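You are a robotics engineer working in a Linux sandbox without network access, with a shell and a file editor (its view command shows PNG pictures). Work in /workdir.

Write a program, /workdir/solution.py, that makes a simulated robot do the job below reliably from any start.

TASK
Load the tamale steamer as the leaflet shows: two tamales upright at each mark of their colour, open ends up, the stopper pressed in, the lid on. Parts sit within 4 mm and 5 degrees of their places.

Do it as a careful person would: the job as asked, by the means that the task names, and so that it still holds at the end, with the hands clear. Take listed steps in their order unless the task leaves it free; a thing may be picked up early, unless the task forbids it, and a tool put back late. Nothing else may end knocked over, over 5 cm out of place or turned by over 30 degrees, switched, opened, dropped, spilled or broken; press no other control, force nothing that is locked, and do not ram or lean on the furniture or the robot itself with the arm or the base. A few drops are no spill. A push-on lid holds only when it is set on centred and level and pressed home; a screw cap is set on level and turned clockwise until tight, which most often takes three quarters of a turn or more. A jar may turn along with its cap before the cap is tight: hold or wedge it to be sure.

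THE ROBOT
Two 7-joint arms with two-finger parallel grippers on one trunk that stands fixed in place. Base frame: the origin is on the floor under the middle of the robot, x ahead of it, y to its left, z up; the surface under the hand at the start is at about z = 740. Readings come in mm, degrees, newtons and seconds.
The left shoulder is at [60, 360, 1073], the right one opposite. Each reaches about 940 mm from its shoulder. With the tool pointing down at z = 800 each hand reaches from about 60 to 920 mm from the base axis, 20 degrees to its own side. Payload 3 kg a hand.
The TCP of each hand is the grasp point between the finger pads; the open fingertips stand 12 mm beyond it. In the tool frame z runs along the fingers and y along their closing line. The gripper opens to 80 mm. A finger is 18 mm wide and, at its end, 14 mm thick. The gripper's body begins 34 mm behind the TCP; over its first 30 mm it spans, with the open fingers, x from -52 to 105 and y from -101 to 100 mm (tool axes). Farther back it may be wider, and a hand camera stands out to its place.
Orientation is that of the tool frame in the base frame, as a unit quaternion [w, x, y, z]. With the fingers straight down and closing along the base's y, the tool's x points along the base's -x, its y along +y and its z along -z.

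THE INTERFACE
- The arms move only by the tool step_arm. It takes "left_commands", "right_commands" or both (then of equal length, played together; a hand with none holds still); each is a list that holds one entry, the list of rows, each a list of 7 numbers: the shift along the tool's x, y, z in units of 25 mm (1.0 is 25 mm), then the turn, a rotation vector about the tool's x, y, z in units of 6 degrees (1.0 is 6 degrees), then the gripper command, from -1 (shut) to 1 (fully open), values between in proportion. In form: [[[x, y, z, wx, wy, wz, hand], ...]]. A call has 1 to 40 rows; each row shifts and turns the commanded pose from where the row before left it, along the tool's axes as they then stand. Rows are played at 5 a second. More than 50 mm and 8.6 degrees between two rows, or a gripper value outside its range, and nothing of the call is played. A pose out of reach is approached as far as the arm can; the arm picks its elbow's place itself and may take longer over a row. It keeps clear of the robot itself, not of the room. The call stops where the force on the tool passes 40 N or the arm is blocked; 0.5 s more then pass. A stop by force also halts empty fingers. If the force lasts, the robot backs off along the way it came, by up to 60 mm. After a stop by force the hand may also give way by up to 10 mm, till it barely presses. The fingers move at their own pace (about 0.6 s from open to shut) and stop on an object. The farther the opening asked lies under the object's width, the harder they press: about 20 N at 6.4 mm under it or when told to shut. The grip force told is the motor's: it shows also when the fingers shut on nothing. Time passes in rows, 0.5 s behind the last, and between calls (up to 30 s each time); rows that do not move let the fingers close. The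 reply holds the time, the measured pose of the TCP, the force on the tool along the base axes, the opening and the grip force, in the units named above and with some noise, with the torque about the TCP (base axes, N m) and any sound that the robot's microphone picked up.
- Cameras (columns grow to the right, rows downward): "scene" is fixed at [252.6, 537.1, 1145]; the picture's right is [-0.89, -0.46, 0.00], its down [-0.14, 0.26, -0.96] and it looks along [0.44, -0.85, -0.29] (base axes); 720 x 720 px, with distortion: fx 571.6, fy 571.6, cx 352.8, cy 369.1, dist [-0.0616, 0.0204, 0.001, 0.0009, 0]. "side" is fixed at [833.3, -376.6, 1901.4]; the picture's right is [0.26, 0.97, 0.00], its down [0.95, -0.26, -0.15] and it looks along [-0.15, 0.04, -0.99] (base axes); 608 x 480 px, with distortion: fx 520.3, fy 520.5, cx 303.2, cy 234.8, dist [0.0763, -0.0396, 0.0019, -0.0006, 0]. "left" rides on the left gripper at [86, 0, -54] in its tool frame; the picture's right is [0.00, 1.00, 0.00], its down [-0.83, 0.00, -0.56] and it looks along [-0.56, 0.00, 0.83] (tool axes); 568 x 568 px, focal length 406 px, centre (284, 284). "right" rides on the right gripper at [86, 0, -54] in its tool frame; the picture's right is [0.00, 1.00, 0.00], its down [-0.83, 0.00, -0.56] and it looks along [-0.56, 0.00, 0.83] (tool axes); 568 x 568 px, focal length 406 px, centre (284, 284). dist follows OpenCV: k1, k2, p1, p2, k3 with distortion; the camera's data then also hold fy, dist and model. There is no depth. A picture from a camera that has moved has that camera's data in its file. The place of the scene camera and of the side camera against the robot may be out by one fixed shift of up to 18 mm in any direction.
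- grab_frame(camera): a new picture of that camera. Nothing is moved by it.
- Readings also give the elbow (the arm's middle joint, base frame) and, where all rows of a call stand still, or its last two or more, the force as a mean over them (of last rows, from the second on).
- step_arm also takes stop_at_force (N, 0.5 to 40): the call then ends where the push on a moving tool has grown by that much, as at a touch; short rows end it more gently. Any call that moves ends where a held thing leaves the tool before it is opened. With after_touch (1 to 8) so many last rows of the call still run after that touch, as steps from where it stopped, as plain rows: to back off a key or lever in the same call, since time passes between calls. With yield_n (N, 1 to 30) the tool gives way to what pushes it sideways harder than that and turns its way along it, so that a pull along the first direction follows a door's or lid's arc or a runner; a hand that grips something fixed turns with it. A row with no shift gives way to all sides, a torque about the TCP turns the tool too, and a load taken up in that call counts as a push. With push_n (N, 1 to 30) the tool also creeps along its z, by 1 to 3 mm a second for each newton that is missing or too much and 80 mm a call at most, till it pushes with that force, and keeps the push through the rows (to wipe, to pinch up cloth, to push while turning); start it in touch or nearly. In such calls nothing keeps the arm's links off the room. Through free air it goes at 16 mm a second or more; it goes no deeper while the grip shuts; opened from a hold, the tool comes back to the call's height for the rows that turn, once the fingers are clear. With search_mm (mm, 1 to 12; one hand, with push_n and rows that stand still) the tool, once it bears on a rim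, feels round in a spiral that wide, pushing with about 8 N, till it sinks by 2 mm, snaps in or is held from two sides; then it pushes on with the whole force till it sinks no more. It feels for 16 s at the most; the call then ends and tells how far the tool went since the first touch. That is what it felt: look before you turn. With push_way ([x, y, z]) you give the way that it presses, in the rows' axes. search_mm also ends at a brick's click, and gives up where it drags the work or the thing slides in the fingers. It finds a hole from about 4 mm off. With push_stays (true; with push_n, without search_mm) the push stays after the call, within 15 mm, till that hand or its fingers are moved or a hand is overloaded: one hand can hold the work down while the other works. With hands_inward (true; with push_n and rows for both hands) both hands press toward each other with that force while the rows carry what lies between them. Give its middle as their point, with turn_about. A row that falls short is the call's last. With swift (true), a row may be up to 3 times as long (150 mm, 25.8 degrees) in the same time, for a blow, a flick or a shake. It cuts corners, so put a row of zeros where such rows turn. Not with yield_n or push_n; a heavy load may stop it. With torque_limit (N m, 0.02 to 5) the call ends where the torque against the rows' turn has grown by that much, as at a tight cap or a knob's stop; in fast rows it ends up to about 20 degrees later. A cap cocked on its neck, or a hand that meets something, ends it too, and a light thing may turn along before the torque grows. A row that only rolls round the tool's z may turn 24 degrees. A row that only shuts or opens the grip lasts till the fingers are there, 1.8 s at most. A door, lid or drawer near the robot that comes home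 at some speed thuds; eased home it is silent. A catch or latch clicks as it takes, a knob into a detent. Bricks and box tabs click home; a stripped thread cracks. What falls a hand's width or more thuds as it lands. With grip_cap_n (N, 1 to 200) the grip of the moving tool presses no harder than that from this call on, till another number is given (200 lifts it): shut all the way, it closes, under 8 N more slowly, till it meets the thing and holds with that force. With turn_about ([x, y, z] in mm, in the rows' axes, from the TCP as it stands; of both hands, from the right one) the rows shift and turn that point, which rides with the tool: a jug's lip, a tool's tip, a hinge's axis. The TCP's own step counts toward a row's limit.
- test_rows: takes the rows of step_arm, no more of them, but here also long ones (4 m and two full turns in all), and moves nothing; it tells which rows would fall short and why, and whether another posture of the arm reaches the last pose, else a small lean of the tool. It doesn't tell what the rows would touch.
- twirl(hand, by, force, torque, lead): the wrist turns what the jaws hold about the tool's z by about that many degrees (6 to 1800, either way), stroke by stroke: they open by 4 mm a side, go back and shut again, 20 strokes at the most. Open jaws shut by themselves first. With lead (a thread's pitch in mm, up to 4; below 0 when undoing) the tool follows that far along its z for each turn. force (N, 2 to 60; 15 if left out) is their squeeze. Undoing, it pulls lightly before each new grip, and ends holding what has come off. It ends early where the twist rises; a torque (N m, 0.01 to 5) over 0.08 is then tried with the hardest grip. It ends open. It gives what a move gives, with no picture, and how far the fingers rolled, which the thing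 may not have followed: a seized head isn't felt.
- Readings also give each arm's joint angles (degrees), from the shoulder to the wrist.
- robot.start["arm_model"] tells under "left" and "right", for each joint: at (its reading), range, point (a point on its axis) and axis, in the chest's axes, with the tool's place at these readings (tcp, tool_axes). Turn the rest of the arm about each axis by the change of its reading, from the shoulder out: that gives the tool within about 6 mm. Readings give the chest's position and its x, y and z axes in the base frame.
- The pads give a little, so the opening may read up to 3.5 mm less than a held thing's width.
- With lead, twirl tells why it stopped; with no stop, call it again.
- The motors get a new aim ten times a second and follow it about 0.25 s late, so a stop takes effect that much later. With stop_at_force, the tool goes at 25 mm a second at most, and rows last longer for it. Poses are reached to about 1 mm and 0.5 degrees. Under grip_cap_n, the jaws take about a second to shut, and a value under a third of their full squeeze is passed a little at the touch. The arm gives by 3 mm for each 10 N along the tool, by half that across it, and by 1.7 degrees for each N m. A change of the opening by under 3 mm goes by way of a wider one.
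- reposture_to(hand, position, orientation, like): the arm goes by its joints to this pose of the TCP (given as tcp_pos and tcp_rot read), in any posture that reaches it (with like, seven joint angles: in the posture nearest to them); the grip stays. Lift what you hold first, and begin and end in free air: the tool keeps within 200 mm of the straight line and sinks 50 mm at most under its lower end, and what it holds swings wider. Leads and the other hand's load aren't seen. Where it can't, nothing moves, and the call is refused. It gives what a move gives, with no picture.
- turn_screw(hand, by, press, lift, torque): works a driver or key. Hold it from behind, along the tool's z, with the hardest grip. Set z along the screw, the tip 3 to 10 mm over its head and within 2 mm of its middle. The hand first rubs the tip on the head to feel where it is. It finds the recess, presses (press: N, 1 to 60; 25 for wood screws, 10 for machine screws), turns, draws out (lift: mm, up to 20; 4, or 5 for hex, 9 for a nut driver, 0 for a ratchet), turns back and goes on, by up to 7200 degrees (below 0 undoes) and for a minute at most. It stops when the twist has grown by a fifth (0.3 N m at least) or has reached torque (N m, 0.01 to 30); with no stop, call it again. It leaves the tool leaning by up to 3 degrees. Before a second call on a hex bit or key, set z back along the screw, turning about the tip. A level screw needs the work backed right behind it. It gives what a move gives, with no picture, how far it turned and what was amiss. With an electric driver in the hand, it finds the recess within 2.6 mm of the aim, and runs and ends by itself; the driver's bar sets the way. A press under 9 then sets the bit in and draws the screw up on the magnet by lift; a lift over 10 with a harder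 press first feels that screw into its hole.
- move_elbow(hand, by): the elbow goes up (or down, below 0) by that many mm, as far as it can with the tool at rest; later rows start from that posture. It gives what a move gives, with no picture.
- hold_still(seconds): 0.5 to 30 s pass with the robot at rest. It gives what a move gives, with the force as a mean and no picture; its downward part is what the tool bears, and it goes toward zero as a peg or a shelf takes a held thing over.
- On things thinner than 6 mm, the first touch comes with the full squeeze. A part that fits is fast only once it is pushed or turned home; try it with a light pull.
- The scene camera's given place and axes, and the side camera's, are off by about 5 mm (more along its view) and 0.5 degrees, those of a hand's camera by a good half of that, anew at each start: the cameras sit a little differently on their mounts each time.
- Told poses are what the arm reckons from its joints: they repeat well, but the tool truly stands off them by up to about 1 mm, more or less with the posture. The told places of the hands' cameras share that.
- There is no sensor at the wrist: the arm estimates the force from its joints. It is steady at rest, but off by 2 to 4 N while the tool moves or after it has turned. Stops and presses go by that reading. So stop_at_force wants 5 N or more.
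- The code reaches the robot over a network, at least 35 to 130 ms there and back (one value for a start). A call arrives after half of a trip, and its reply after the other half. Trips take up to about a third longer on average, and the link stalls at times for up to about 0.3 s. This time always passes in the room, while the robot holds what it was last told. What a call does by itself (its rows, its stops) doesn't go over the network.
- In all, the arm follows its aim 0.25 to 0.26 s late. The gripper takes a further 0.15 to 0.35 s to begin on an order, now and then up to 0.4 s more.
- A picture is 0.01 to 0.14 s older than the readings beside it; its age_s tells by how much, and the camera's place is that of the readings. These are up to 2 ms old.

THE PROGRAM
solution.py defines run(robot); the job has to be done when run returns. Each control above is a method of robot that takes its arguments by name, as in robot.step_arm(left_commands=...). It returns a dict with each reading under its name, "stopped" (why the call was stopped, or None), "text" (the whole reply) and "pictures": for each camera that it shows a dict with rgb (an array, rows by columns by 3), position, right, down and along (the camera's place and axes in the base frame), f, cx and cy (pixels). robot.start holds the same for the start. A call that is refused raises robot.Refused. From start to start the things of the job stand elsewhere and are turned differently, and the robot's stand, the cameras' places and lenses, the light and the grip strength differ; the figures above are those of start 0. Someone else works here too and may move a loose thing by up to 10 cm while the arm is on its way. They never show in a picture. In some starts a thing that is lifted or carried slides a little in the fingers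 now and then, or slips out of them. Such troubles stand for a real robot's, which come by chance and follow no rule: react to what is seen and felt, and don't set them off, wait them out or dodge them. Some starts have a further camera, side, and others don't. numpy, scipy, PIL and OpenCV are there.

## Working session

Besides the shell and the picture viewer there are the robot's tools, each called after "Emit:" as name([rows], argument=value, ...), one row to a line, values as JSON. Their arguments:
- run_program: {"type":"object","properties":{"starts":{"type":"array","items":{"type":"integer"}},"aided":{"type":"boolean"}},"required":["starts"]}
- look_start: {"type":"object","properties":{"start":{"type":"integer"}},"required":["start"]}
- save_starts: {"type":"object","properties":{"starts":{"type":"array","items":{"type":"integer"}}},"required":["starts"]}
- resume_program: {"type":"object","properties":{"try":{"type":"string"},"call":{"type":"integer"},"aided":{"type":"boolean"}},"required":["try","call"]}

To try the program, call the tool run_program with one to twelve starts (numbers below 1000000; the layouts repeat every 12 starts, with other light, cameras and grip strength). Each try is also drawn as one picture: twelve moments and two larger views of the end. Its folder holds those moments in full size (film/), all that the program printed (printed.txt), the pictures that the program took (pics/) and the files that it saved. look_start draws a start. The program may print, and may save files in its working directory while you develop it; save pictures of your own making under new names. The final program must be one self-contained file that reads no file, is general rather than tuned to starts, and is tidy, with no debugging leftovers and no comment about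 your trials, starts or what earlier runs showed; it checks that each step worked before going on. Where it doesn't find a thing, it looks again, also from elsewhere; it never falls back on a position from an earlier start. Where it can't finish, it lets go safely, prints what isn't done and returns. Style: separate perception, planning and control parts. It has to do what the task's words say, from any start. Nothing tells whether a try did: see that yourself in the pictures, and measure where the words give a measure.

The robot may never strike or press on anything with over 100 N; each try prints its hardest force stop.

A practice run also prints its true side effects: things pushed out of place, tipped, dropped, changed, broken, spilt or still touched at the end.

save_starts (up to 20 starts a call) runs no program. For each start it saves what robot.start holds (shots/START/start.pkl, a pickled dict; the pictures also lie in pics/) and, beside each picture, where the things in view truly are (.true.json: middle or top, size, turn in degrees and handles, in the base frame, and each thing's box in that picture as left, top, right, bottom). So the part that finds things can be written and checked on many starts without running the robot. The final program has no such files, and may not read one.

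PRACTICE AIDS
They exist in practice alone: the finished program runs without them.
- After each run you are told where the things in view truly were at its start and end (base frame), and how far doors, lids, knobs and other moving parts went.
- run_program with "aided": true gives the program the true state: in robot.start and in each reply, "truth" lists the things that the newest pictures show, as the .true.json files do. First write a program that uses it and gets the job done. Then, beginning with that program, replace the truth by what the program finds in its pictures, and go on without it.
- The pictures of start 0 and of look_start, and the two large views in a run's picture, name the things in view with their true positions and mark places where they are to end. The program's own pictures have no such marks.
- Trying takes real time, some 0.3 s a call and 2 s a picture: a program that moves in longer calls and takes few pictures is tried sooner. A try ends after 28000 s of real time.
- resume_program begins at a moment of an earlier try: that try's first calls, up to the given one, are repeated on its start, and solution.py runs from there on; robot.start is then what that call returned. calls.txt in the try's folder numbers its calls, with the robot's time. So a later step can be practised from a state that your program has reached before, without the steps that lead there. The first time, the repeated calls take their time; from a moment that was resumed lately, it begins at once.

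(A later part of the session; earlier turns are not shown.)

```bash
cd /workdir; cat src/50_plan.py
```

```text
# ======================================================================================
# Planning
# ======================================================================================

OTHER = {"left": "right", "right": "left"}
HOME = {"left": Pose((420, 380, 1100), DOWN), "right": Pose((420, -400, 1100), DOWN)}
SEARCH_POSES = {
    "left": [Pose((620, 290, 1050), tool_axes(-70)), Pose((600, 60, 1060), tool_axes(-10)),
             Pose((430, 200, 1100), DOWN), Pose((720, 180, 1060), tool_axes(-120))],
    "right": [Pose((515, -560, 1080), DOWN), Pose((640, -250, 1100), DOWN),
              Pose((430, -150, 1100), DOWN), Pose((420, -520, 1100), tool_axes(0, -10)),
              Pose((700, -20, 1060), tool_axes(20)), Pose((760, -440, 1060), tool_axes(40))]}
# Places on the table where a part may be set down to be gripped anew, the handiest first.
STAGING = sorted((vec(x, y, TABLE) for x in (440, 500, 560) for y in range(-300, 101, 80)),
                 key=lambda spot: apart(spot, (500, -70)))

# Where a divider changes hands and where the right hand takes it: one that the left hand holds
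# by its end, and one that it has picked up flat.
DIVIDER_END_GRIP = Pose((-78, 0, 26), tool_axes(0, 28))
END_HANDOVER = upright(vec(590, -10, 940), -50), Pose((16, 0, 37), tool_axes(180))
FLAT_HANDOVER = upright(vec(580, -20, 930), -10).turned(X * 50), Pose((-74, 0, 37), tool_axes(0))
PLATE_WIDTHS = (0.5, 3)

# widths: the finger gaps that show a hold; probe: how much lower the tips feel for the table;
# slack: how closely the fingers pass the thing itself.
Grasp = namedtuple("Grasp", "hand opening widths probe slack", defaults=(0, np.inf))
# One way onward for a part: a hand, its possible grasps, and the tilt at which to set the part
# down again, or READY if it can then be loaded.
Move = namedtuple("Move", "side grasps tilt")
READY, AS_HELD = "ready", "as held"


class Thing:
    """A part on the table, in a hand or in the pot; pose is None while it isn't found."""

    def __init__(self, part):
        self.part, self.pose, self.seat = part, None, part and SEATS.get(part.name)
        self.seated = self.snapped = False
        self.troubles = self.moves = 0

    @property
    def skin(self):
        """Points on its surface, in its own frame."""
        rings = [ring(solid.round, side * solid.half[2], 24) + solid.centre
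                 for solid in self.part.solids if solid.round == solid.half[0] for side in (-1, 1)]
        return np.vstack(rings or [piece.corners for piece in self.part.shape[-1:]])

    def distances(self, points, hollow=False):
        """Signed distance of each point from it."""
        local, nearest = self.pose.inverse().apply(points), np.inf
        for solid in self.part.solids:
            x, y, z = (abs(local - solid.centre) - solid.half).T
            sideways = past_corner(x + solid.round, y + solid.round) - solid.round
            if hollow and solid.bore:
                sideways = np.maximum(sideways, solid.bore - solid.round - sideways)
            nearest = np.minimum(nearest, past_corner(sideways, z))
        return nearest


class Scene:
    """The steamer's parts in the leaflet's order, and what else stands on the table."""

    def __init__(self):
        self.parts = list(map(Thing, [STOPPER, RACK, WIDE_DIVIDER, NARROW_DIVIDER,
                                      *[GREEN_TAMALE] * 4, *[CORN_TAMALE] * 4, LID]))
        self.stopper, self.rack, self.wide, self.narrow, *self.tamales, self.lid = self.parts
        self.pot, self.holder, self.leaflet, self.tray = map(Thing, (POT, HOLDER, LEAFLET, None))
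        self.things = [self.pot, self.holder, self.leaflet, self.tray, *self.parts]

    def twins(self, thing):
        return [other for other in self.parts if other.part is thing.part and other is not thing]

    def seat_of(self, thing):
        return self.pot.pose * thing.seat

    def over_pot(self, pose, margin=0.0):
        return bool(self.pot.pose and pose and apart(pose.p, self.pot.pose.p) < POT_BORE + margin)

    def distances(self, points, ignore=None, hollow=False):
        """Distance of each point from the nearest thing; unless hollow, the pot counts as full."""
        found = [thing.distances(points, hollow) for thing in self.things
                 if thing.pose and thing is not ignore and (hollow or not thing.seated)]
        return np.min(found + [np.full(len(points), np.inf)], axis=0)

    def could_rest(self, thing, pose):
        """Whether at this pose a thing would touch something without sinking into it."""
        skin = pose.apply(thing.skin)
        return abs(min(self.distances(skin, thing, hollow=True).min(), skin[:, 2].min() - TABLE)) < 14

    def distances_from_steamer(self, points):
        return np.min([t.distances(points, True) for t in self.things if t.seated or t is self.pot], axis=0)

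    def amiss(self, besides=None):
        """The parts that lie in or on the pot, but not in their places."""
        return [thing for thing in self.parts
                if thing is not besides and not thing.seated and self.over_pot(thing.pose, 10)]

    def next_part(self):
        """What lies amiss in the pot, from the top down; else what the leaflet asks for next."""
        waiting = [thing for thing in self.parts if not thing.seated]
        if self.amiss():
            return max(self.amiss(), key=lambda thing: (-(thing.troubles // 3), thing.pose.p[2]))
        return min((thing for thing in waiting if thing.part is waiting[0].part), default=None,
                   key=lambda thing: (thing.troubles // 4, thing.seat is None,
                                      apart(thing.pose.p, STAGING[0]) if thing.pose else np.inf))


def hand_yaw(hand):
    return wrap(bearing(hand.R[:, 1]) - 90)


class ArmModel:
    """One arm's kinematics, to tell which poses it reaches with joint travel to spare."""

    def __init__(self, start, side):
        model = start["arm_model"][side]
        chest = Pose(start["chest position"], np.transpose(start["chest axes"]))
        self.points = chest.apply(model["point"])
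        self.axes = np.array([unit(chest.R @ axis) for axis in model["axis"]])
        self.tool = chest * Pose(model["tcp"], np.transpose(model["tool_axes"]))
        self.angles = vec(*model["at"])
        self.low, self.high = np.transpose(model["range"]) + vec(5, -5)[:, None]
        self.low[2:4], self.high[2:4] = (-45, 36), (45, 158)
        self.shoulder = self.points[0]

    def forward(self, angles):
        motion, points, axes = Pose(np.zeros(3)), [], []
        turns = turn(self.axes * (angles - self.angles)[:, None])
        for point, axis, R in zip(self.points, self.axes, turns):
            points.append(motion.apply(point))
            axes.append(motion.R @ axis)
            motion = motion * Pose(point - R @ point, R)
        return motion * self.tool, np.array(points), np.array(axes)

    def yaw_in_range(self, hand):
        """The hand's yaw, counted so that it lies within the last joint's travel."""
        sense = -np.sign(self.axes[6] @ self.tool.R[:, 2])
        middle = bearing(hand.p - self.shoulder) + sense * (self.low[6] + self.high[6]) / 2
        return middle + wrap(hand_yaw(hand) - middle)

    def solve(self, hand):
        """Elbow-up joint angles and joint positions for a hand pose, or None."""
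        azimuth = bearing(hand.p - self.shoulder)
        roll = (azimuth - self.yaw_in_range(hand)) * np.sign(self.axes[6] @ self.tool.R[:, 2])
        angles = vec(azimuth * np.sign(self.axes[0, 2]), 15, 0, 120, 0, 45, roll)
        for _ in range(25):
            tool, points, axes = self.forward(angles)
            error = np.concatenate([(hand.p - tool.p) / 300, np.radians(turn_vector(hand.R @ tool.R.T))])
            if norm(error) < 0.003:
                return angles, points
            slopes = np.hstack([np.cross(axes, tool.p - points) / 300, axes])
            step = np.degrees(slopes @ np.linalg.solve(slopes.T @ slopes + 0.002 * np.eye(6), error))
            angles = np.clip(angles + step / max(1, abs(step).max() / 25), self.low, self.high)
        return None


class Planner:
    """Chooses hand poses and routes for one arm among the known things."""

    def __init__(self, model, scene, other_home):
        self.model, self.scene, self.other_home = model, scene, other_home
        self.failed = []

    def room(self, hand, gap, thing=None, grip=None):
        """Clearance of the hand from all but this thing; with a grip, of the held thing too."""
        points = hand.apply(np.vstack([PALM, *on_both_fingers(FINGER, gap)]))
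        if points[:, 2].min() < TABLE + 1.5:
            return -np.inf
        if grip:
            points = np.vstack([points, (hand * grip).apply(thing.skin)])
        return self.scene.distances(points, thing).min()

    def room_from_above(self, grasp, thing):
        """Clearance on the way down to a grasp of this thing; the fingers' counts threefold."""
        heights = vec(0, 15, 30, 45, 75)[:, None, None] * Z
        palm, fingers = ((grasp.hand.apply(points) + heights).reshape(-1, 3)
                         for points in (PALM, np.vstack(on_both_fingers(FINGER, grasp.opening))))
        if min(palm[:, 2].min(), fingers[:, 2].min()) < TABLE + 1.5:
            return -np.inf
        palm, fingers = (self.scene.distances(points, thing, hollow=True).min() for points in (palm, fingers))
        return min(palm, 3 * fingers, 3 * grasp.slack)

    def reaches(self, hand, thing):
        """Whether the arm gets there with its wrist and forearm clear of all but this thing."""
        solution = self.model.solve(hand)
        if solution is None:
            return False
        elbow, wrist, last = solution[1][[3, 5, 6]]
        spine = np.vstack([np.linspace(elbow, wrist, 6), np.linspace(last, hand.apply(Z * -240), 6)])
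        return (min(self.scene.distances(spine, thing).min(), spine[:, 2].min() - TABLE) > 58
                and min(apart(point, self.other_home) for point in spine) > 215)

    def usable(self, thing, hands, rooms, least, ample):
        """Indices of the usable hand poses: those with ample room in their order, then tighter ones."""
        rooms = np.minimum(rooms, ample)
        return (index for index in np.argsort(-rooms, kind="stable")
                if rooms[index] >= least and self.reaches(hands[index], thing))

    def viewpoint(self, thing, target, distance, yaws):
        """A hand pose that shows the target from nearly overhead, if it can with nothing between."""
        pitches = (12, 0, 25) if self.scene.over_pot(thing.pose) else (0, 15, 30)
        for margin, pitch, farther, yaw in product((20, -np.inf), pitches, (0, 90), yaws):
            hand = aim_camera(target, distance + farther, tool_axes(yaw, pitch), 8)
            sight = np.linspace(target, hand.apply(CAMERA), 16)[5:]
            if (self.scene.distances(sight, thing, hollow=True).min() > margin
                    and self.room(hand, 80) > 20 and self.reaches(hand, thing)):
                return hand
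        return None

    def grasp(self, thing, candidates, least=3):
        """The best of these grasps, leaving out those that have failed twice."""
        fresh = [grasp for grasp in candidates
                 if sum(alike(grasp.hand, failed, 4, 7) for failed in self.failed) < 2]
        rooms = [self.room_from_above(grasp, thing) for grasp in fresh]
        usable = self.usable(thing, [grasp.hand for grasp in fresh], rooms, least, 12)
        return next((fresh[i] for i in usable), None)

    def resting_places(self, thing, grip, tilt, yaws):
        """Hand poses that rest the held thing on free spots, its axis at the given tilt."""
        hands = []
        for spot, yaw in product(STAGING, yaws):
            R = tool_axes(yaw) if tilt is AS_HELD else attitude(grip, tilt, yaw)
            lowest = (Pose(np.zeros(3), R) * grip).apply(thing.skin)[:, 2].min()
            hands.append(Pose(at_height(spot - R @ grip.p, TABLE + max(-lowest, 14)), R))
        rooms = [self.room(hand, 80, thing, grip) for hand in hands]
        return (hands[i] for i in self.usable(thing, hands, rooms, 15, 45))

    def line(self, start, goal):
        """Poses along a straight line, turning the way that the wrist can."""
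        yaws = [self.model.yaw_in_range(hand) for hand in (start, goal)]
        first, last = (turn(Z * -yaw) @ hand.R for yaw, hand in zip(yaws, (start, goal)))
        lean = turn_vector(first.T @ last)
        count = max(norm(goal.p - start.p) / 38, np.hypot(yaws[1] - yaws[0], norm(lean)) / 7.5)
        return [Pose(start.p + (goal.p - start.p) * t,
                     turn(Z * np.interp(t, (0, 1), yaws)) @ first @ turn(lean * t))
                for t in np.linspace(0, 1, int(count) + 2)[1:]]

    def route(self, start, goal, gap, thing=None, grip=None):
        """The lowest clear way: straight, round the robot's side of the pot, or over things."""
        margin = min(25, *(self.room(hand, gap, thing, grip) - 2 for hand in (start, goal)))
        for height in np.arange(min(start.p[2], goal.p[2]), 1130, 35):
            up, over = (hand.at_height(max(hand.p[2], height)) for hand in (start, goal))
            direct = self.line(up, over)
            middle = direct[len(direct) // 2]
            front = middle + X * min(0, 500 - middle.p[0])
            for way in (direct, self.line(up, front) + self.line(front, over)):
                if all(self.room(hand, gap, thing, grip) >= margin for hand in way):
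                    return [up, *way, goal]
        up, over = start.at_height(1130), goal.at_height(1130)
        return [up, *self.line(up, over), goal]


def aim_camera(target, distance, R, above=0.0):
    """Hand pose with the target at this distance, that many degrees above the picture's middle."""
    sight = turn(Y * (above - 34.3)) @ Z
    return Pose(target - R @ (CAMERA + sight * distance), R)


def attitude(grip, tilt, yaw):
    """Hand orientation at this yaw that brings a held thing's axis to the given tilt."""
    axis = DOWN @ grip.R[:, 2]
    forward = np.degrees(np.arctan2(axis[0], axis[2]))
    return tool_axes(yaw, min((wrap(forward - side * tilt) for side in (1, -1)), key=abs))


def around(yaw, step=20):
    """All headings, those nearest to yaw first."""
    return [yaw + offset for offset in sorted(range(-180, 180, step), key=abs)]


def resting_yaws(side, grip, tilt):
    """Hand yaws at which to set a thing down so that the next grasp comes easily."""
    if side == "left":
        return (-60, -40, -80, -110, -20)
    if tilt == 90:
        backward = 180 * ((DOWN @ grip.R[:, 2])[0] < 0)
        return [along + backward for along in (60, 40, 80, 20, 100, 0)]
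    return (155, 135, 115, 95, 60, 20)


def viewing_yaws(thing):
    """Hand yaws for two close looks at a thing, the second near that of its grasp."""
    pose = thing.pose
    if thing.part.kind == "divider" and pose.tilt < 55:
        return wrap(pose.yaw, 180) + vec(80, 35) * (1 if thing.part is WIDE_DIVIDER else -1)
    if thing.part.kind != "tamale":
        return -25, 45
    return (bearing(pose.R[:, 2]) if nearest_rest(pose) == 90 else pose.yaw) + vec(-80, 0)


def nearer_hand_first(thing):
    to_the_left = thing.pose.p[1] > 80 if thing.pose else thing.part.kind == "divider"
    return ("left", "right") if to_the_left else ("right", "left")


def nearest_rest(pose):
    """The tilt of a part that stands, lies or stands on its head, whichever it is nearest to."""
    return 0 if pose.tilt < 35 else 90 if pose.tilt < 145 else 180


def grasps_at(point, yaws, pitches, opening, widths, probe=0):
    return [Grasp(Pose(point, tool_axes(yaw, pitch)), opening, widths, probe)
            for pitch, yaw in product(pitches, yaws)]


def square_to(pose, grasps):
    """Grasps that were laid out for an upright part, leaning as this part does."""
    lean = turn(unit(np.cross(Z, pose.R[:, 2])) * pose.tilt)
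    return [grasp._replace(hand=Pose(grasp.hand.p, lean @ grasp.hand.R)) for grasp in grasps]


def end_grasps(thing, widths):
    """Grasps of a standing tamale's upper end from all sides, opened no wider than need be."""
    standing = thing.pose.turned(X * nearest_rest(thing.pose))
    for yaw, ahead, aside in product(around(0, 10), (0, 6, -6), (0, 2, -2)):
        width = np.ptp(thing.skin @ heading(yaw + 90))
        hand = standing * Pose(Z * 51, tool_axes(yaw)) * Pose((ahead, aside, 0))
        yield Grasp(hand, width + 7, widths, slack=4 - abs(aside) - abs(wrap(yaw, 90)) / 30)


def tamale_moves(thing):
    """A tamale is laid in the open, stood up by a leaning hand, then taken by its open end."""
    pose, narrow, either = thing.pose, (27, 34), (27, 46)
    along, rest = bearing(pose.R[:, 2]), nearest_rest(pose)
    if rest == 0:
        grasps = grasps_at(pose.apply(Z * 50), (pose.yaw, pose.yaw + 180), (0,), 52, narrow)
        yield Move("right", square_to(pose, grasps), READY)
    elif rest == 180:
        yield Move("right", grasps_at(pose.apply(Z * -10), around(pose.yaw, 90), (50,), 62, either), 90)
    elif abs(pose.tilt - 90) < 4 and min(apart(pose.p, spot) for spot in STAGING) < 50:
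        yield Move("right", grasps_at(pose.apply(Z * 10) + Z * 2, (along,), (-40,), 60, either), 0)
    if rest != 90:
        yield Move("right", list(end_grasps(thing, either)), rest)
    for opening, height in ((54, 7), (47, 7), (47, 16)) if 8 < pose.tilt < 172 else ():
        choices = product((0, 18, -18, 36, -36), (0, 14, -14, 28, -28, 40, -40, 48, -48))
        yield Move("right", [grasp for pitch, shift in choices for grasp in grasps_at(
            pose.apply(Z * shift) + Z * height, (along, along + 180), (pitch,), opening, either)
            if thing.distances(grasp.hand.apply(PALM)).min() > 3], rest)


def stopper_moves(thing):
    """The hand must lean to stay off the pot, and grip high for its tips to clear the filler."""
    pose, cap, plug = thing.pose, (23, 29), (17, 29)
    if nearest_rest(pose) == 0:
        yield Move("right", grasps_at(pose.p + Z * 15.5, around(40), (35,), 46, cap), READY)
        yield Move("right", grasps_at(pose.p + Z * 11, around(40), (0, 18), 42, cap), 0)
    elif nearest_rest(pose) == 180:
        yield Move("right", grasps_at(pose.p + Z * 12, around(60), (36,), 46, plug), 96)
        yield Move("right", grasps_at(pose.p + Z * 11, around(40), (0, 18), 42, plug), 180)
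    else:
        point, along = pose.apply(Z * 8) + Z * 3, bearing(pose.R[:, 2])
        yield Move("right", grasps_at(point + heading(along) * 6, (along,), (-46,), 46, cap), READY)
        yield Move("right", grasps_at(point, (along, along + 180), (0, 18, -18), 42, cap), 90)


def disc_moves(thing):
    """The right hand takes the rack or the lid by its knob; the left brings it within reach."""
    pose = thing.pose
    height, opening, widths = (57, 46, (12, 18)) if thing.part is RACK else (46, 56, (27, 35))
    for side, yaw, pitches, tilt in (("right", 45, (0,), READY), ("left", -25, (30, 15), 0)):
        grasps = grasps_at(pose.apply(Z * height), around(yaw), pitches, opening, widths)
        yield Move(side, square_to(pose, grasps), tilt)


def divider_moves(thing):
    """A standing divider is taken by its end, a flat one between its notch and its top edge."""
    pose = thing.pose
    if pose.tilt < 55:
        for end in sorted((pose, pose.turned(Z * 180)), key=lambda end: -end.R[0, 0]):
            yield Move("left", [Grasp(end * DIVIDER_END_GRIP, 24, PLATE_WIDTHS)], READY)
        yield Move("right", [Grasp(pose * Pose((x, 0, z), tool_axes(yaw)), 24, PLATE_WIDTHS)
                             for z, x, yaw in product((37, 48), (16, 60, -60), (0, 180))], READY)
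    elif abs(pose.R[2, 1]) > 0.85:
        face = Pose(pose.apply(Z * 14.5), pose.R).turned(X * -90 * np.sign(pose.R[2, 1]))
        grasps = [Grasp(face * Pose(Z * 14, tool_axes(yaw)), 62, (47, 53), 6) for yaw in (0, 180)]
        yield from (Move("left", grasps, READY), Move("right", grasps, AS_HELD))


MOVES = {"stopper": stopper_moves, "disc": disc_moves, "divider": divider_moves, "tamale": tamale_moves}


def choose_move(planners, thing):
    """The best move and grasp for a thing; failing any with room, one that brushes its neighbours."""
    for least, move in product((3, -9), MOVES[thing.part.kind](thing)):
        grasp = planners[move.side].grasp(thing, move.grasps, least)
        if grasp:
            return move, grasp
    return None, None


def can_be_taken(planners, thing, pose, moves):
    """Whether one of a thing's first few moves would have a grasp if it were at this pose."""
    before, thing.pose = thing.pose, pose
    free = any(planners[move.side].grasp(thing, move.grasps[:3])
               for move in islice(MOVES[thing.part.kind](thing), moves))
    thing.pose = before
    return free


def choose_resting_places(planners, side, thing, grip, tilt):
    """Hand poses for setting a thing down, first those from which its best move can follow."""
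    def places(tilt):
        return planners[side].resting_places(thing, grip, tilt, resting_yaws(side, grip, tilt))

    yield from (hand for hand in places(tilt) if can_be_taken(planners, thing, hand * grip, 1))
    for way in (tilt, 90, AS_HELD):
        yield from places(way)


def pressing_grasps(thing, way):
    """Poses from which shut fingertips feel for the top of a thing, to draw it this way."""
    column = thing.pose.p + way * 76 * (thing.part.kind == "disc") + np.outer(np.arange(80, -40, -1), Z)
    top = column[np.argmax(thing.distances(column) < 0.5)]
    yaws = [bearing(-way) + swing for swing in (0, -15, 15, -35, 35, -90, 90)]
    return grasps_at(top + Z * 28, yaws, (30, 38, 15, 0, 48), 0, None, probe=24)


def choose_drag(planners, scene, thing):
    """The hand, its pose and the shortest shift that frees a thing; else a shift into the open."""
    start, skin = thing.pose, thing.pose.apply(thing.skin)
    least = min(8, scene.distances(skin, thing).min() - 1)
    ways = [heading(yaw) for yaw in around(bearing(STAGING[0] - start.p), 10)]
    shifts = [way * length for length, way in product((18, 35, 60, 100), ways)
              if all(scene.distances(skin + way * length * t, thing).min() >= least for t in (0.2, 0.5, 1))]
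    freeing = (shift for shift in shifts if can_be_taken(planners, thing, start + shift * 0.6, 3))
    for shift in chain(freeing, sorted(shifts, key=lambda shift: -shift @ ways[0])):
        for side, planner in planners.items():
            grasp = planner.grasp(thing, pressing_grasps(thing, unit(shift)))
            if grasp:
                return side, grasp, shift
    return None, None, None


def seating_pose(seat, grip, yaw):
    """Hand pose at about this yaw that holds a gripped part upright with its origin at the seat."""
    return upright(seat, yaw - hand_yaw(grip.inverse())) * grip.inverse()


def tamale_seats(diagonals):
    """The two places at each of these marks, in the pot's frame."""
    return [upright(np.zeros(3), diagonal) * Pose(TAMALE_SEAT * vec(1, side, 1))
            for diagonal in diagonals for side in (1, -1)]


def with_finger_room(seat):
    """A tamale's place, shifted slightly away from its neighbour's."""
    return seat * Pose(Y * 1.3 * np.sign(seat.p @ seat.R[:, 1]))
```

```bash
cd /workdir; cat src/60_control.py; cat src/90_dev.py
```

```text
# ======================================================================================
# Control
# ======================================================================================

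STILL = np.zeros(6)


class Trouble(Exception):
    """A step didn't go as planned."""


class FellShort(Trouble):
    """The arm couldn't follow to the pose that was asked."""


class Arm:
    """Moves one hand, keeps track of what it holds and takes its pictures."""

    def __init__(self, robot, side, readings, scene):
        self.robot, self.side, self.readings = robot, side, readings
        self.planner = Planner(ArmModel(robot.start, side), scene, HOME[OTHER[side]].p)
        self.opening, self.thing, self.grip, self.grip_gap = 80.0, None, None, 0.0
        picture = robot.start["pictures"][side]
        on_hand = self.pose.inverse() * camera_pose(picture)
        self.camera = Camera(on_hand, table_tint([picture]), np.zeros(6))
        view = View(picture, self.camera, self.pose.p, self.gap)
        fit([view], [], view.hand, np.zeros(6), 30, calibrate=True)
        self.camera = self.camera._replace(mount=view.mount)

    def reading(self, name):
        return self.readings[f"{self.side}_{name}"]

    @property
    def pose(self):
        w, *xyz = self.reading("tcp_rot")
        return Pose(self.reading("tcp_pos"), Rotation.from_quat([*xyz, w]).as_matrix())

    @property
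    def gap(self):
        return self.reading("finger_gap")

    def note(self, reply):
        """Takes in a reply; tells whether the call ended at a touch."""
        before = self.pose
        self.readings.update(reply)
        stopped = reply["stopped"] or ""
        if self.thing:
            self.thing.pose = self.pose * self.grip
            if "left the tool" in stopped or self.gap < 0.4 * self.grip_gap:
                back = before.p - self.pose.p
                self.thing.pose += unit(back) * min(norm(back) / 2, 60)
                self.thing = self.grip = None
                raise Trouble(f"it slipped out of the {self.side} hand")
        if stopped and "as was asked" not in stopped:
            raise Trouble(f"the {self.side} arm was stopped: {stopped}")
        return bool(stopped)

    def play(self, steps, **options):
        """Plays steps (shift and turn in the tool's axes); tells whether a touch ended them."""
        rows = [[*map(float, step / vec(25, 25, 25, 6, 6, 6)), self.opening / 40 - 1] for step in steps]
        return any(self.note(self.robot.step_arm(**{f"{self.side}_commands": [rows[i:i + 40]]}, **options))
                   for i in range(0, len(rows), 40))

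    def steps_through(self, way, stride):
        here, steps = self.pose, []
        for goal in way:
            change = here.inverse() * goal
            swing = turn_vector(change.R)
            count = int(np.ceil(max(norm(change.p) / stride, norm(swing) / 8) - 1e-6))
            steps += [np.concatenate([turn(-swing * i / count) @ change.p, swing]) / count
                      for i in range(count)]
            here = goal
        return steps

    def move(self, *way, stride=40.0, rest=0):
        """Goes through these poses, at most stride mm a row, then rests for some rows."""
        self.play(self.steps_through(way, stride) + [STILL] * rest)
        if not alike(self.pose, way[-1], 8, 4) and alike(self.pose, way[-1], 20, 4):
            self.play(self.steps_through(way[-1:], stride) + [STILL] * rest)
        if not alike(self.pose, way[-1], 8, 4):
            raise FellShort(f"the {self.side} hand fell short of its aim")

    def settle(self, goal):
        """Trims away what is left of the distance to a pose."""
        for _ in range(4):
            if alike(self.pose, goal, 0.6, 0.35):
                break
            miss = self.pose.inverse() * goal
            self.play([0.6 * np.concatenate([miss.p, turn_vector(miss.R)]), STILL])

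    def travel(self, goal, rest=0):
        """Goes to a pose by a clear route, untwisting the arm if that stops it on the way."""
        def follow_route():
            gap = max(self.gap, self.opening)
            self.move(*self.planner.route(self.pose, goal, gap, self.thing, self.grip), rest=rest)

        try:
            follow_route()
        except FellShort:
            if not self.twisted():
                raise
            self.untwist()
            follow_route()

    def feel(self, goal, force, stride=5.0):
        """Goes toward a pose until something resists; returns by how much that held it back."""
        touched = self.play(self.steps_through([goal], stride) + [STILL], stop_at_force=force)
        return norm(goal.p - self.pose.p) if touched or not alike(self.pose, goal, 8, 4) else 0.0

    def rise(self, by, stride=40.0):
        self.move(self.pose + Z * by, stride=stride)

    def withdraw(self, back, up):
        behind = self.pose * Pose(Z * -back)
        self.move(behind, behind + Z * up, stride=25)

    def set_jaws(self, opening):
        self.opening = min(opening, 80.0)
        self.play([STILL])

    def close_on(self, thing, widths):
        """Grips a thing and checks by the finger gap that it is between the pads."""
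        self.set_jaws(0)
        if not widths[0] <= self.gap <= widths[1]:
            raise Trouble(f"the fingers closed to {self.gap:.0f} mm, not on the {thing.part.name}")
        grip = self.pose.inverse() * thing.pose
        self.thing, self.grip, self.grip_gap = thing, grip, self.gap

    def release(self, clearance):
        self.thing = self.grip = None
        self.set_jaws(self.gap + clearance)

    def look(self, goal=None):
        """A picture from the given pose, or from where the hand rests."""
        if goal:
            self.opening = self.opening if self.thing else 80.0
            self.travel(goal, rest=2)
        picture = self.robot.grab_frame(camera=self.side)["pictures"][self.side]
        return View(picture, self.camera, self.pose.p, self.gap)

    def park(self):
        """Takes the empty hand out of the way."""
        if self.thing is None and norm(self.pose.p - HOME[self.side].p) > 20:
            self.travel(HOME[self.side])
        if self.twisted():
            self.untwist()

    def twisted(self):
        """Whether the elbow has swung aside or the wrist has flipped over."""
        angles = self.reading("joint angles")
        return abs(angles[2]) > 45 or abs(angles[4]) > 110

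    def untwist(self):
        """Brings the elbow up and the wrist back, in free air high over the table."""
        clear = self.pose.at_height(max(self.pose.p[2], 1080))
        with suppress(FellShort):
            self.move(clear)
        solution = self.planner.model.solve(clear) or self.planner.model.solve(HOME[self.side])
        x, y, z, w = map(float, Rotation.from_matrix(clear.R).as_quat())
        self.note(self.robot.reposture_to(hand=self.side, position=clear.p.tolist(),
                                          orientation=[w, x, y, z], like=solution[0].tolist()))




# ---- DEV ----
import pickle as _pk, traceback as _tb, sys as _sys
np.set_printoptions(precision=1, suppress=True)
LOG = []; _S = {'n': 0, 'truth': [], 'drop': None}; STATE = None; DROP = None; LIMIT = 2600
_NAMES = {'stopper': 'stopper', 'rack': 'steaming rack', 'lid': 'steamer lid', 'wide divider': 'wide', 'narrow divider': 'narrow', 'banana leaf tamale': 'banana', 'corn husk tamale': 'corn husk'}
def _say(*a): print('  [%d %.0f]' % (_S['n'], _S.get('t', 0)), *a)
def _vs(thing):
    part, pose = thing.part, thing.pose
    c = pose.apply(Z * {'rack': 29, 'lid': 26}.get(part.name, 0))
    T = [t for t in _S['truth'] or [] if _NAMES[part.name] in t['name']]
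    s = '%s %s yaw %.0f tilt %.1f' % (part.name[:6], c, pose.yaw, pose.tilt)
    if T:
        t = min(T, key=lambda t: norm(t['centre'] - c)); s += ' %s %s (%s %s)' % ('ERR' if norm(c - t['centre']) > 3.2 else 'err', c - t['centre'], t['yaw'], t['tilt'])
    return s
class _Robot:
    def __init__(s, r): s.r = r; s.start = r.start; s.Refused = r.Refused
    def __getattr__(s, k):
        def f(**kw):
            if _S.get('t', 0) > LIMIT: raise SystemError('time limit')
            h = 'left' if 'left_commands' in kw or kw.get('hand') == 'left' else 'right'
            arm = _S['job'].arms[h] if 'job' in _S else None; fake = False
            if k == 'step_arm' and _S['drop'] and _S['drop'][0] == h and arm.thing:
                rows = kw[h + '_commands'][0]; p = arm.pose; n = 0
                for r in rows:
                    p = p * Pose(vec(*r[:3]) * 25, turn(vec(*r[3:6]) * 6)); _S['drop'][2] += norm(r[:3]) * 25
                    if _S['drop'][1](p.p, _S['drop'][2]): break
                    n += 1
                if n < len(rows):
                    rows = rows + [[0] * 6 + [-1]] * 4; fake = True; _S['drop'] = None
                    kw = {h + '_commands': [(rows[:n] + [r[:6] + [(arm.gap + 16) / 40 - 1] for r in rows[n:n + 4]] + [[0] * 6 + [(arm.gap + 16) / 40 - 1]] * 2)[:40]]}
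            r = getattr(s.r, k)(**kw); _S['n'] += 1; _S['t'] = r.get('t', _S.get('t', 0))
            if fake: r = dict(r, stopped='left the tool'); _say('FAKE DROP', r[h + '_tcp_pos'])
            if k == 'grab_frame': _S['truth'] = r.get('truth')
            else:
                ex = [l[:110] for l in r['text'].split('\n') if not l.startswith(('left_', 'right_', 'chest', 't:', 'truth')) and 'joints allow' not in l and 'as was asked' not in l and 'so far' not in l]
                if ex or kw.get('stop_at_force', 0) > 12: _say('!!', k, h, r[h + '_tcp_pos'], r[h + '_ft_force'], np.round(r[h + '_joint angles']) if ex and 'snap' not in ex[0] else '', ex)
            return r
        return f
def _wrap(cls, name, after=None, before=None):
    old = getattr(cls, name)
    def new(self, *a, **k):
        before and before(self, *a, **k); r = old(self, *a, **k); after and after(self, r, *a, **k); return r
    setattr(cls, name, new)
def _looked(arm, v, *a, **k):
    st = [f.name for f in _tb.extract_stack() if f.name not in ('new', '_looked', '<lambda>', '<listcomp>', 'look')]; j = _S['job']
    LOG.append(dict(label=st[-1], step=_S.get('step'), n=_S['n'], cams={a.side: (a.camera.on_hand.p, a.camera.on_hand.R, a.camera.tint, a.camera.mount) for a in (j.left, j.right)}, cam=arm.side, truth=_S['truth'], camera=(arm.camera.on_hand.p, arm.camera.on_hand.R, arm.camera.tint, arm.camera.mount),
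        things=[(t.part.name, t.pose.p, t.pose.R, t.seated) for t in j.scene.things if t.pose], full=[(t.pose and (t.pose.p, t.pose.R), t.seat and (t.seat.p, t.seat.R), t.seated, t.troubles) for t in j.scene.things],
        tray=j.scene.tray.part and [tuple(s) for s in j.scene.tray.part.solids], read={k: x for k, x in arm.readings.items() if k.startswith(('left_', 'right_'))}))
_wrap(Arm, 'look', _looked)
def _located(j, r, t, *a):
    s = j.make_out(t, r, t.pose)[0]
    if 'ERR' in _vs(t) or s < .74 or t.troubles: _say('locate', _vs(t), 'score %.2f' % s)
_wrap(Lookout, 'locate', _located)
_wrap(Lookout, 'search', before=lambda j, t: _say('search', t.part.name))
_wrap(Job, 'drag', before=lambda j, t: _say('drag', _vs(t)))
_wrap(Lookout, 'measure_grip', lambda j, r, arm, views, *a, **k: ('ERR' in _vs(arm.thing) or arm.thing.troubles) and _say('grip', _vs(arm.thing), arm.grip.p, 'sup %.2f' % fit(views, arm.thing.part.shape, arm.thing.pose, np.zeros(6), 0).support))
_wrap(Lookout, 'calibrate', lambda j, r: _say('pot', j.pot.pose.p, round(j.pot.pose.yaw, 1), j.arms['right'].camera.mount, j.marks.values(), [t.part.name for t in j.scene.things if t.part and not t.pose]))
_wrap(Lookout, 'confirm_pot', lambda j, r, v, s, *a: norm(r.p - j.pot.pose.p) > 2 and _say('confirm', r.p - j.pot.pose.p, 'sup %.2f' % fit([v], s, r, np.zeros(6), 0).support))
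def _judged(j, f, t, v):
    d = j.scene.seat_of(t).inverse() * f.pose
    if t is _S['thing'] or not t.seated: _say('judge', t.part.name[:6], t.seated, d.p, turn_vector(d.R), 'sup %.2f' % f.support, 'pot', j.pot.pose.p, round(j.pot.pose.yaw, 1), _vs(t).split('tilt')[1] if t.pose else '')
_wrap(Lookout, 'judge', _judged)
_wrap(Lookout, 'make_out_askew', lambda j, r, t, v, rad: _say('askew', rad, '%.2f' % r[0], r[1] and (r[1].p, round(r[1].tilt))))
def _closed(arm, r, t, w):
    n = DROP and DROP(arm, t); _S['drop'] = n and [arm.side, n, 0]
_wrap(Arm, 'close_on', _closed)
_wrap(Arm, 'feel', lambda a, r, g, f, stride=5: stride > 3 and r > 2 and _say('felt', a.pose.p, 'left %.1f yaw %.0f pitch %.0f open %.0f' % (r, hand_yaw(g), 180 - g.tilt, a.gap)))
def _begin(j, t):
    if t is not _S.get('thing'): _say('STEP', t.part.name, j.scene.parts.index(t), t.troubles or '')
    _S['step'] = t.part.name; _S['thing'] = t
_wrap(Job, 'load', before=_begin)
_init = Job.__init__
def _init2(j, robot):
    if STATE:
        _S['n'] = STATE['n']; robot.start = dict(robot.start); robot.start.setdefault('arm_model', STATE['arm_model'])
        if 'left_tcp_pos' not in robot.start: robot.start.update(robot.hold_still(seconds=.5))
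        robot.start['pictures'] = {c: robot.grab_frame(camera=c)['pictures'][c] for c in ('left', 'right')}
    _init(j, robot); _S['job'] = j
    if STATE:
        for a in (j.left, j.right):
            c = STATE['cams'][a.side]; a.camera = Camera(Pose(c[0], c[1]), c[2], c[3]); a.opening = a.gap
        j.scene.tray.part = Part('tray', 'fixture', 'blue', [], [Solid(*s) for s in STATE['tray'] or []])
        for t, (p, s, t.seated, t.troubles) in zip(j.scene.things, STATE['full']): t.pose, t.seat = p and Pose(*p), s and Pose(*s)
        j.lookout.marks = {GREEN_TAMALE.name: [135, 315], CORN_TAMALE.name: [45, 225]}
        j.survey = lambda: True
Job.__init__ = _init2
_run = run
def run(robot):
    try: _run(_Robot(robot))
    except Exception: _tb.print_exc(file=_sys.stdout)
    _pk.dump(LOG, open('log.pkl', 'wb')); print('\n' * 2500)
```

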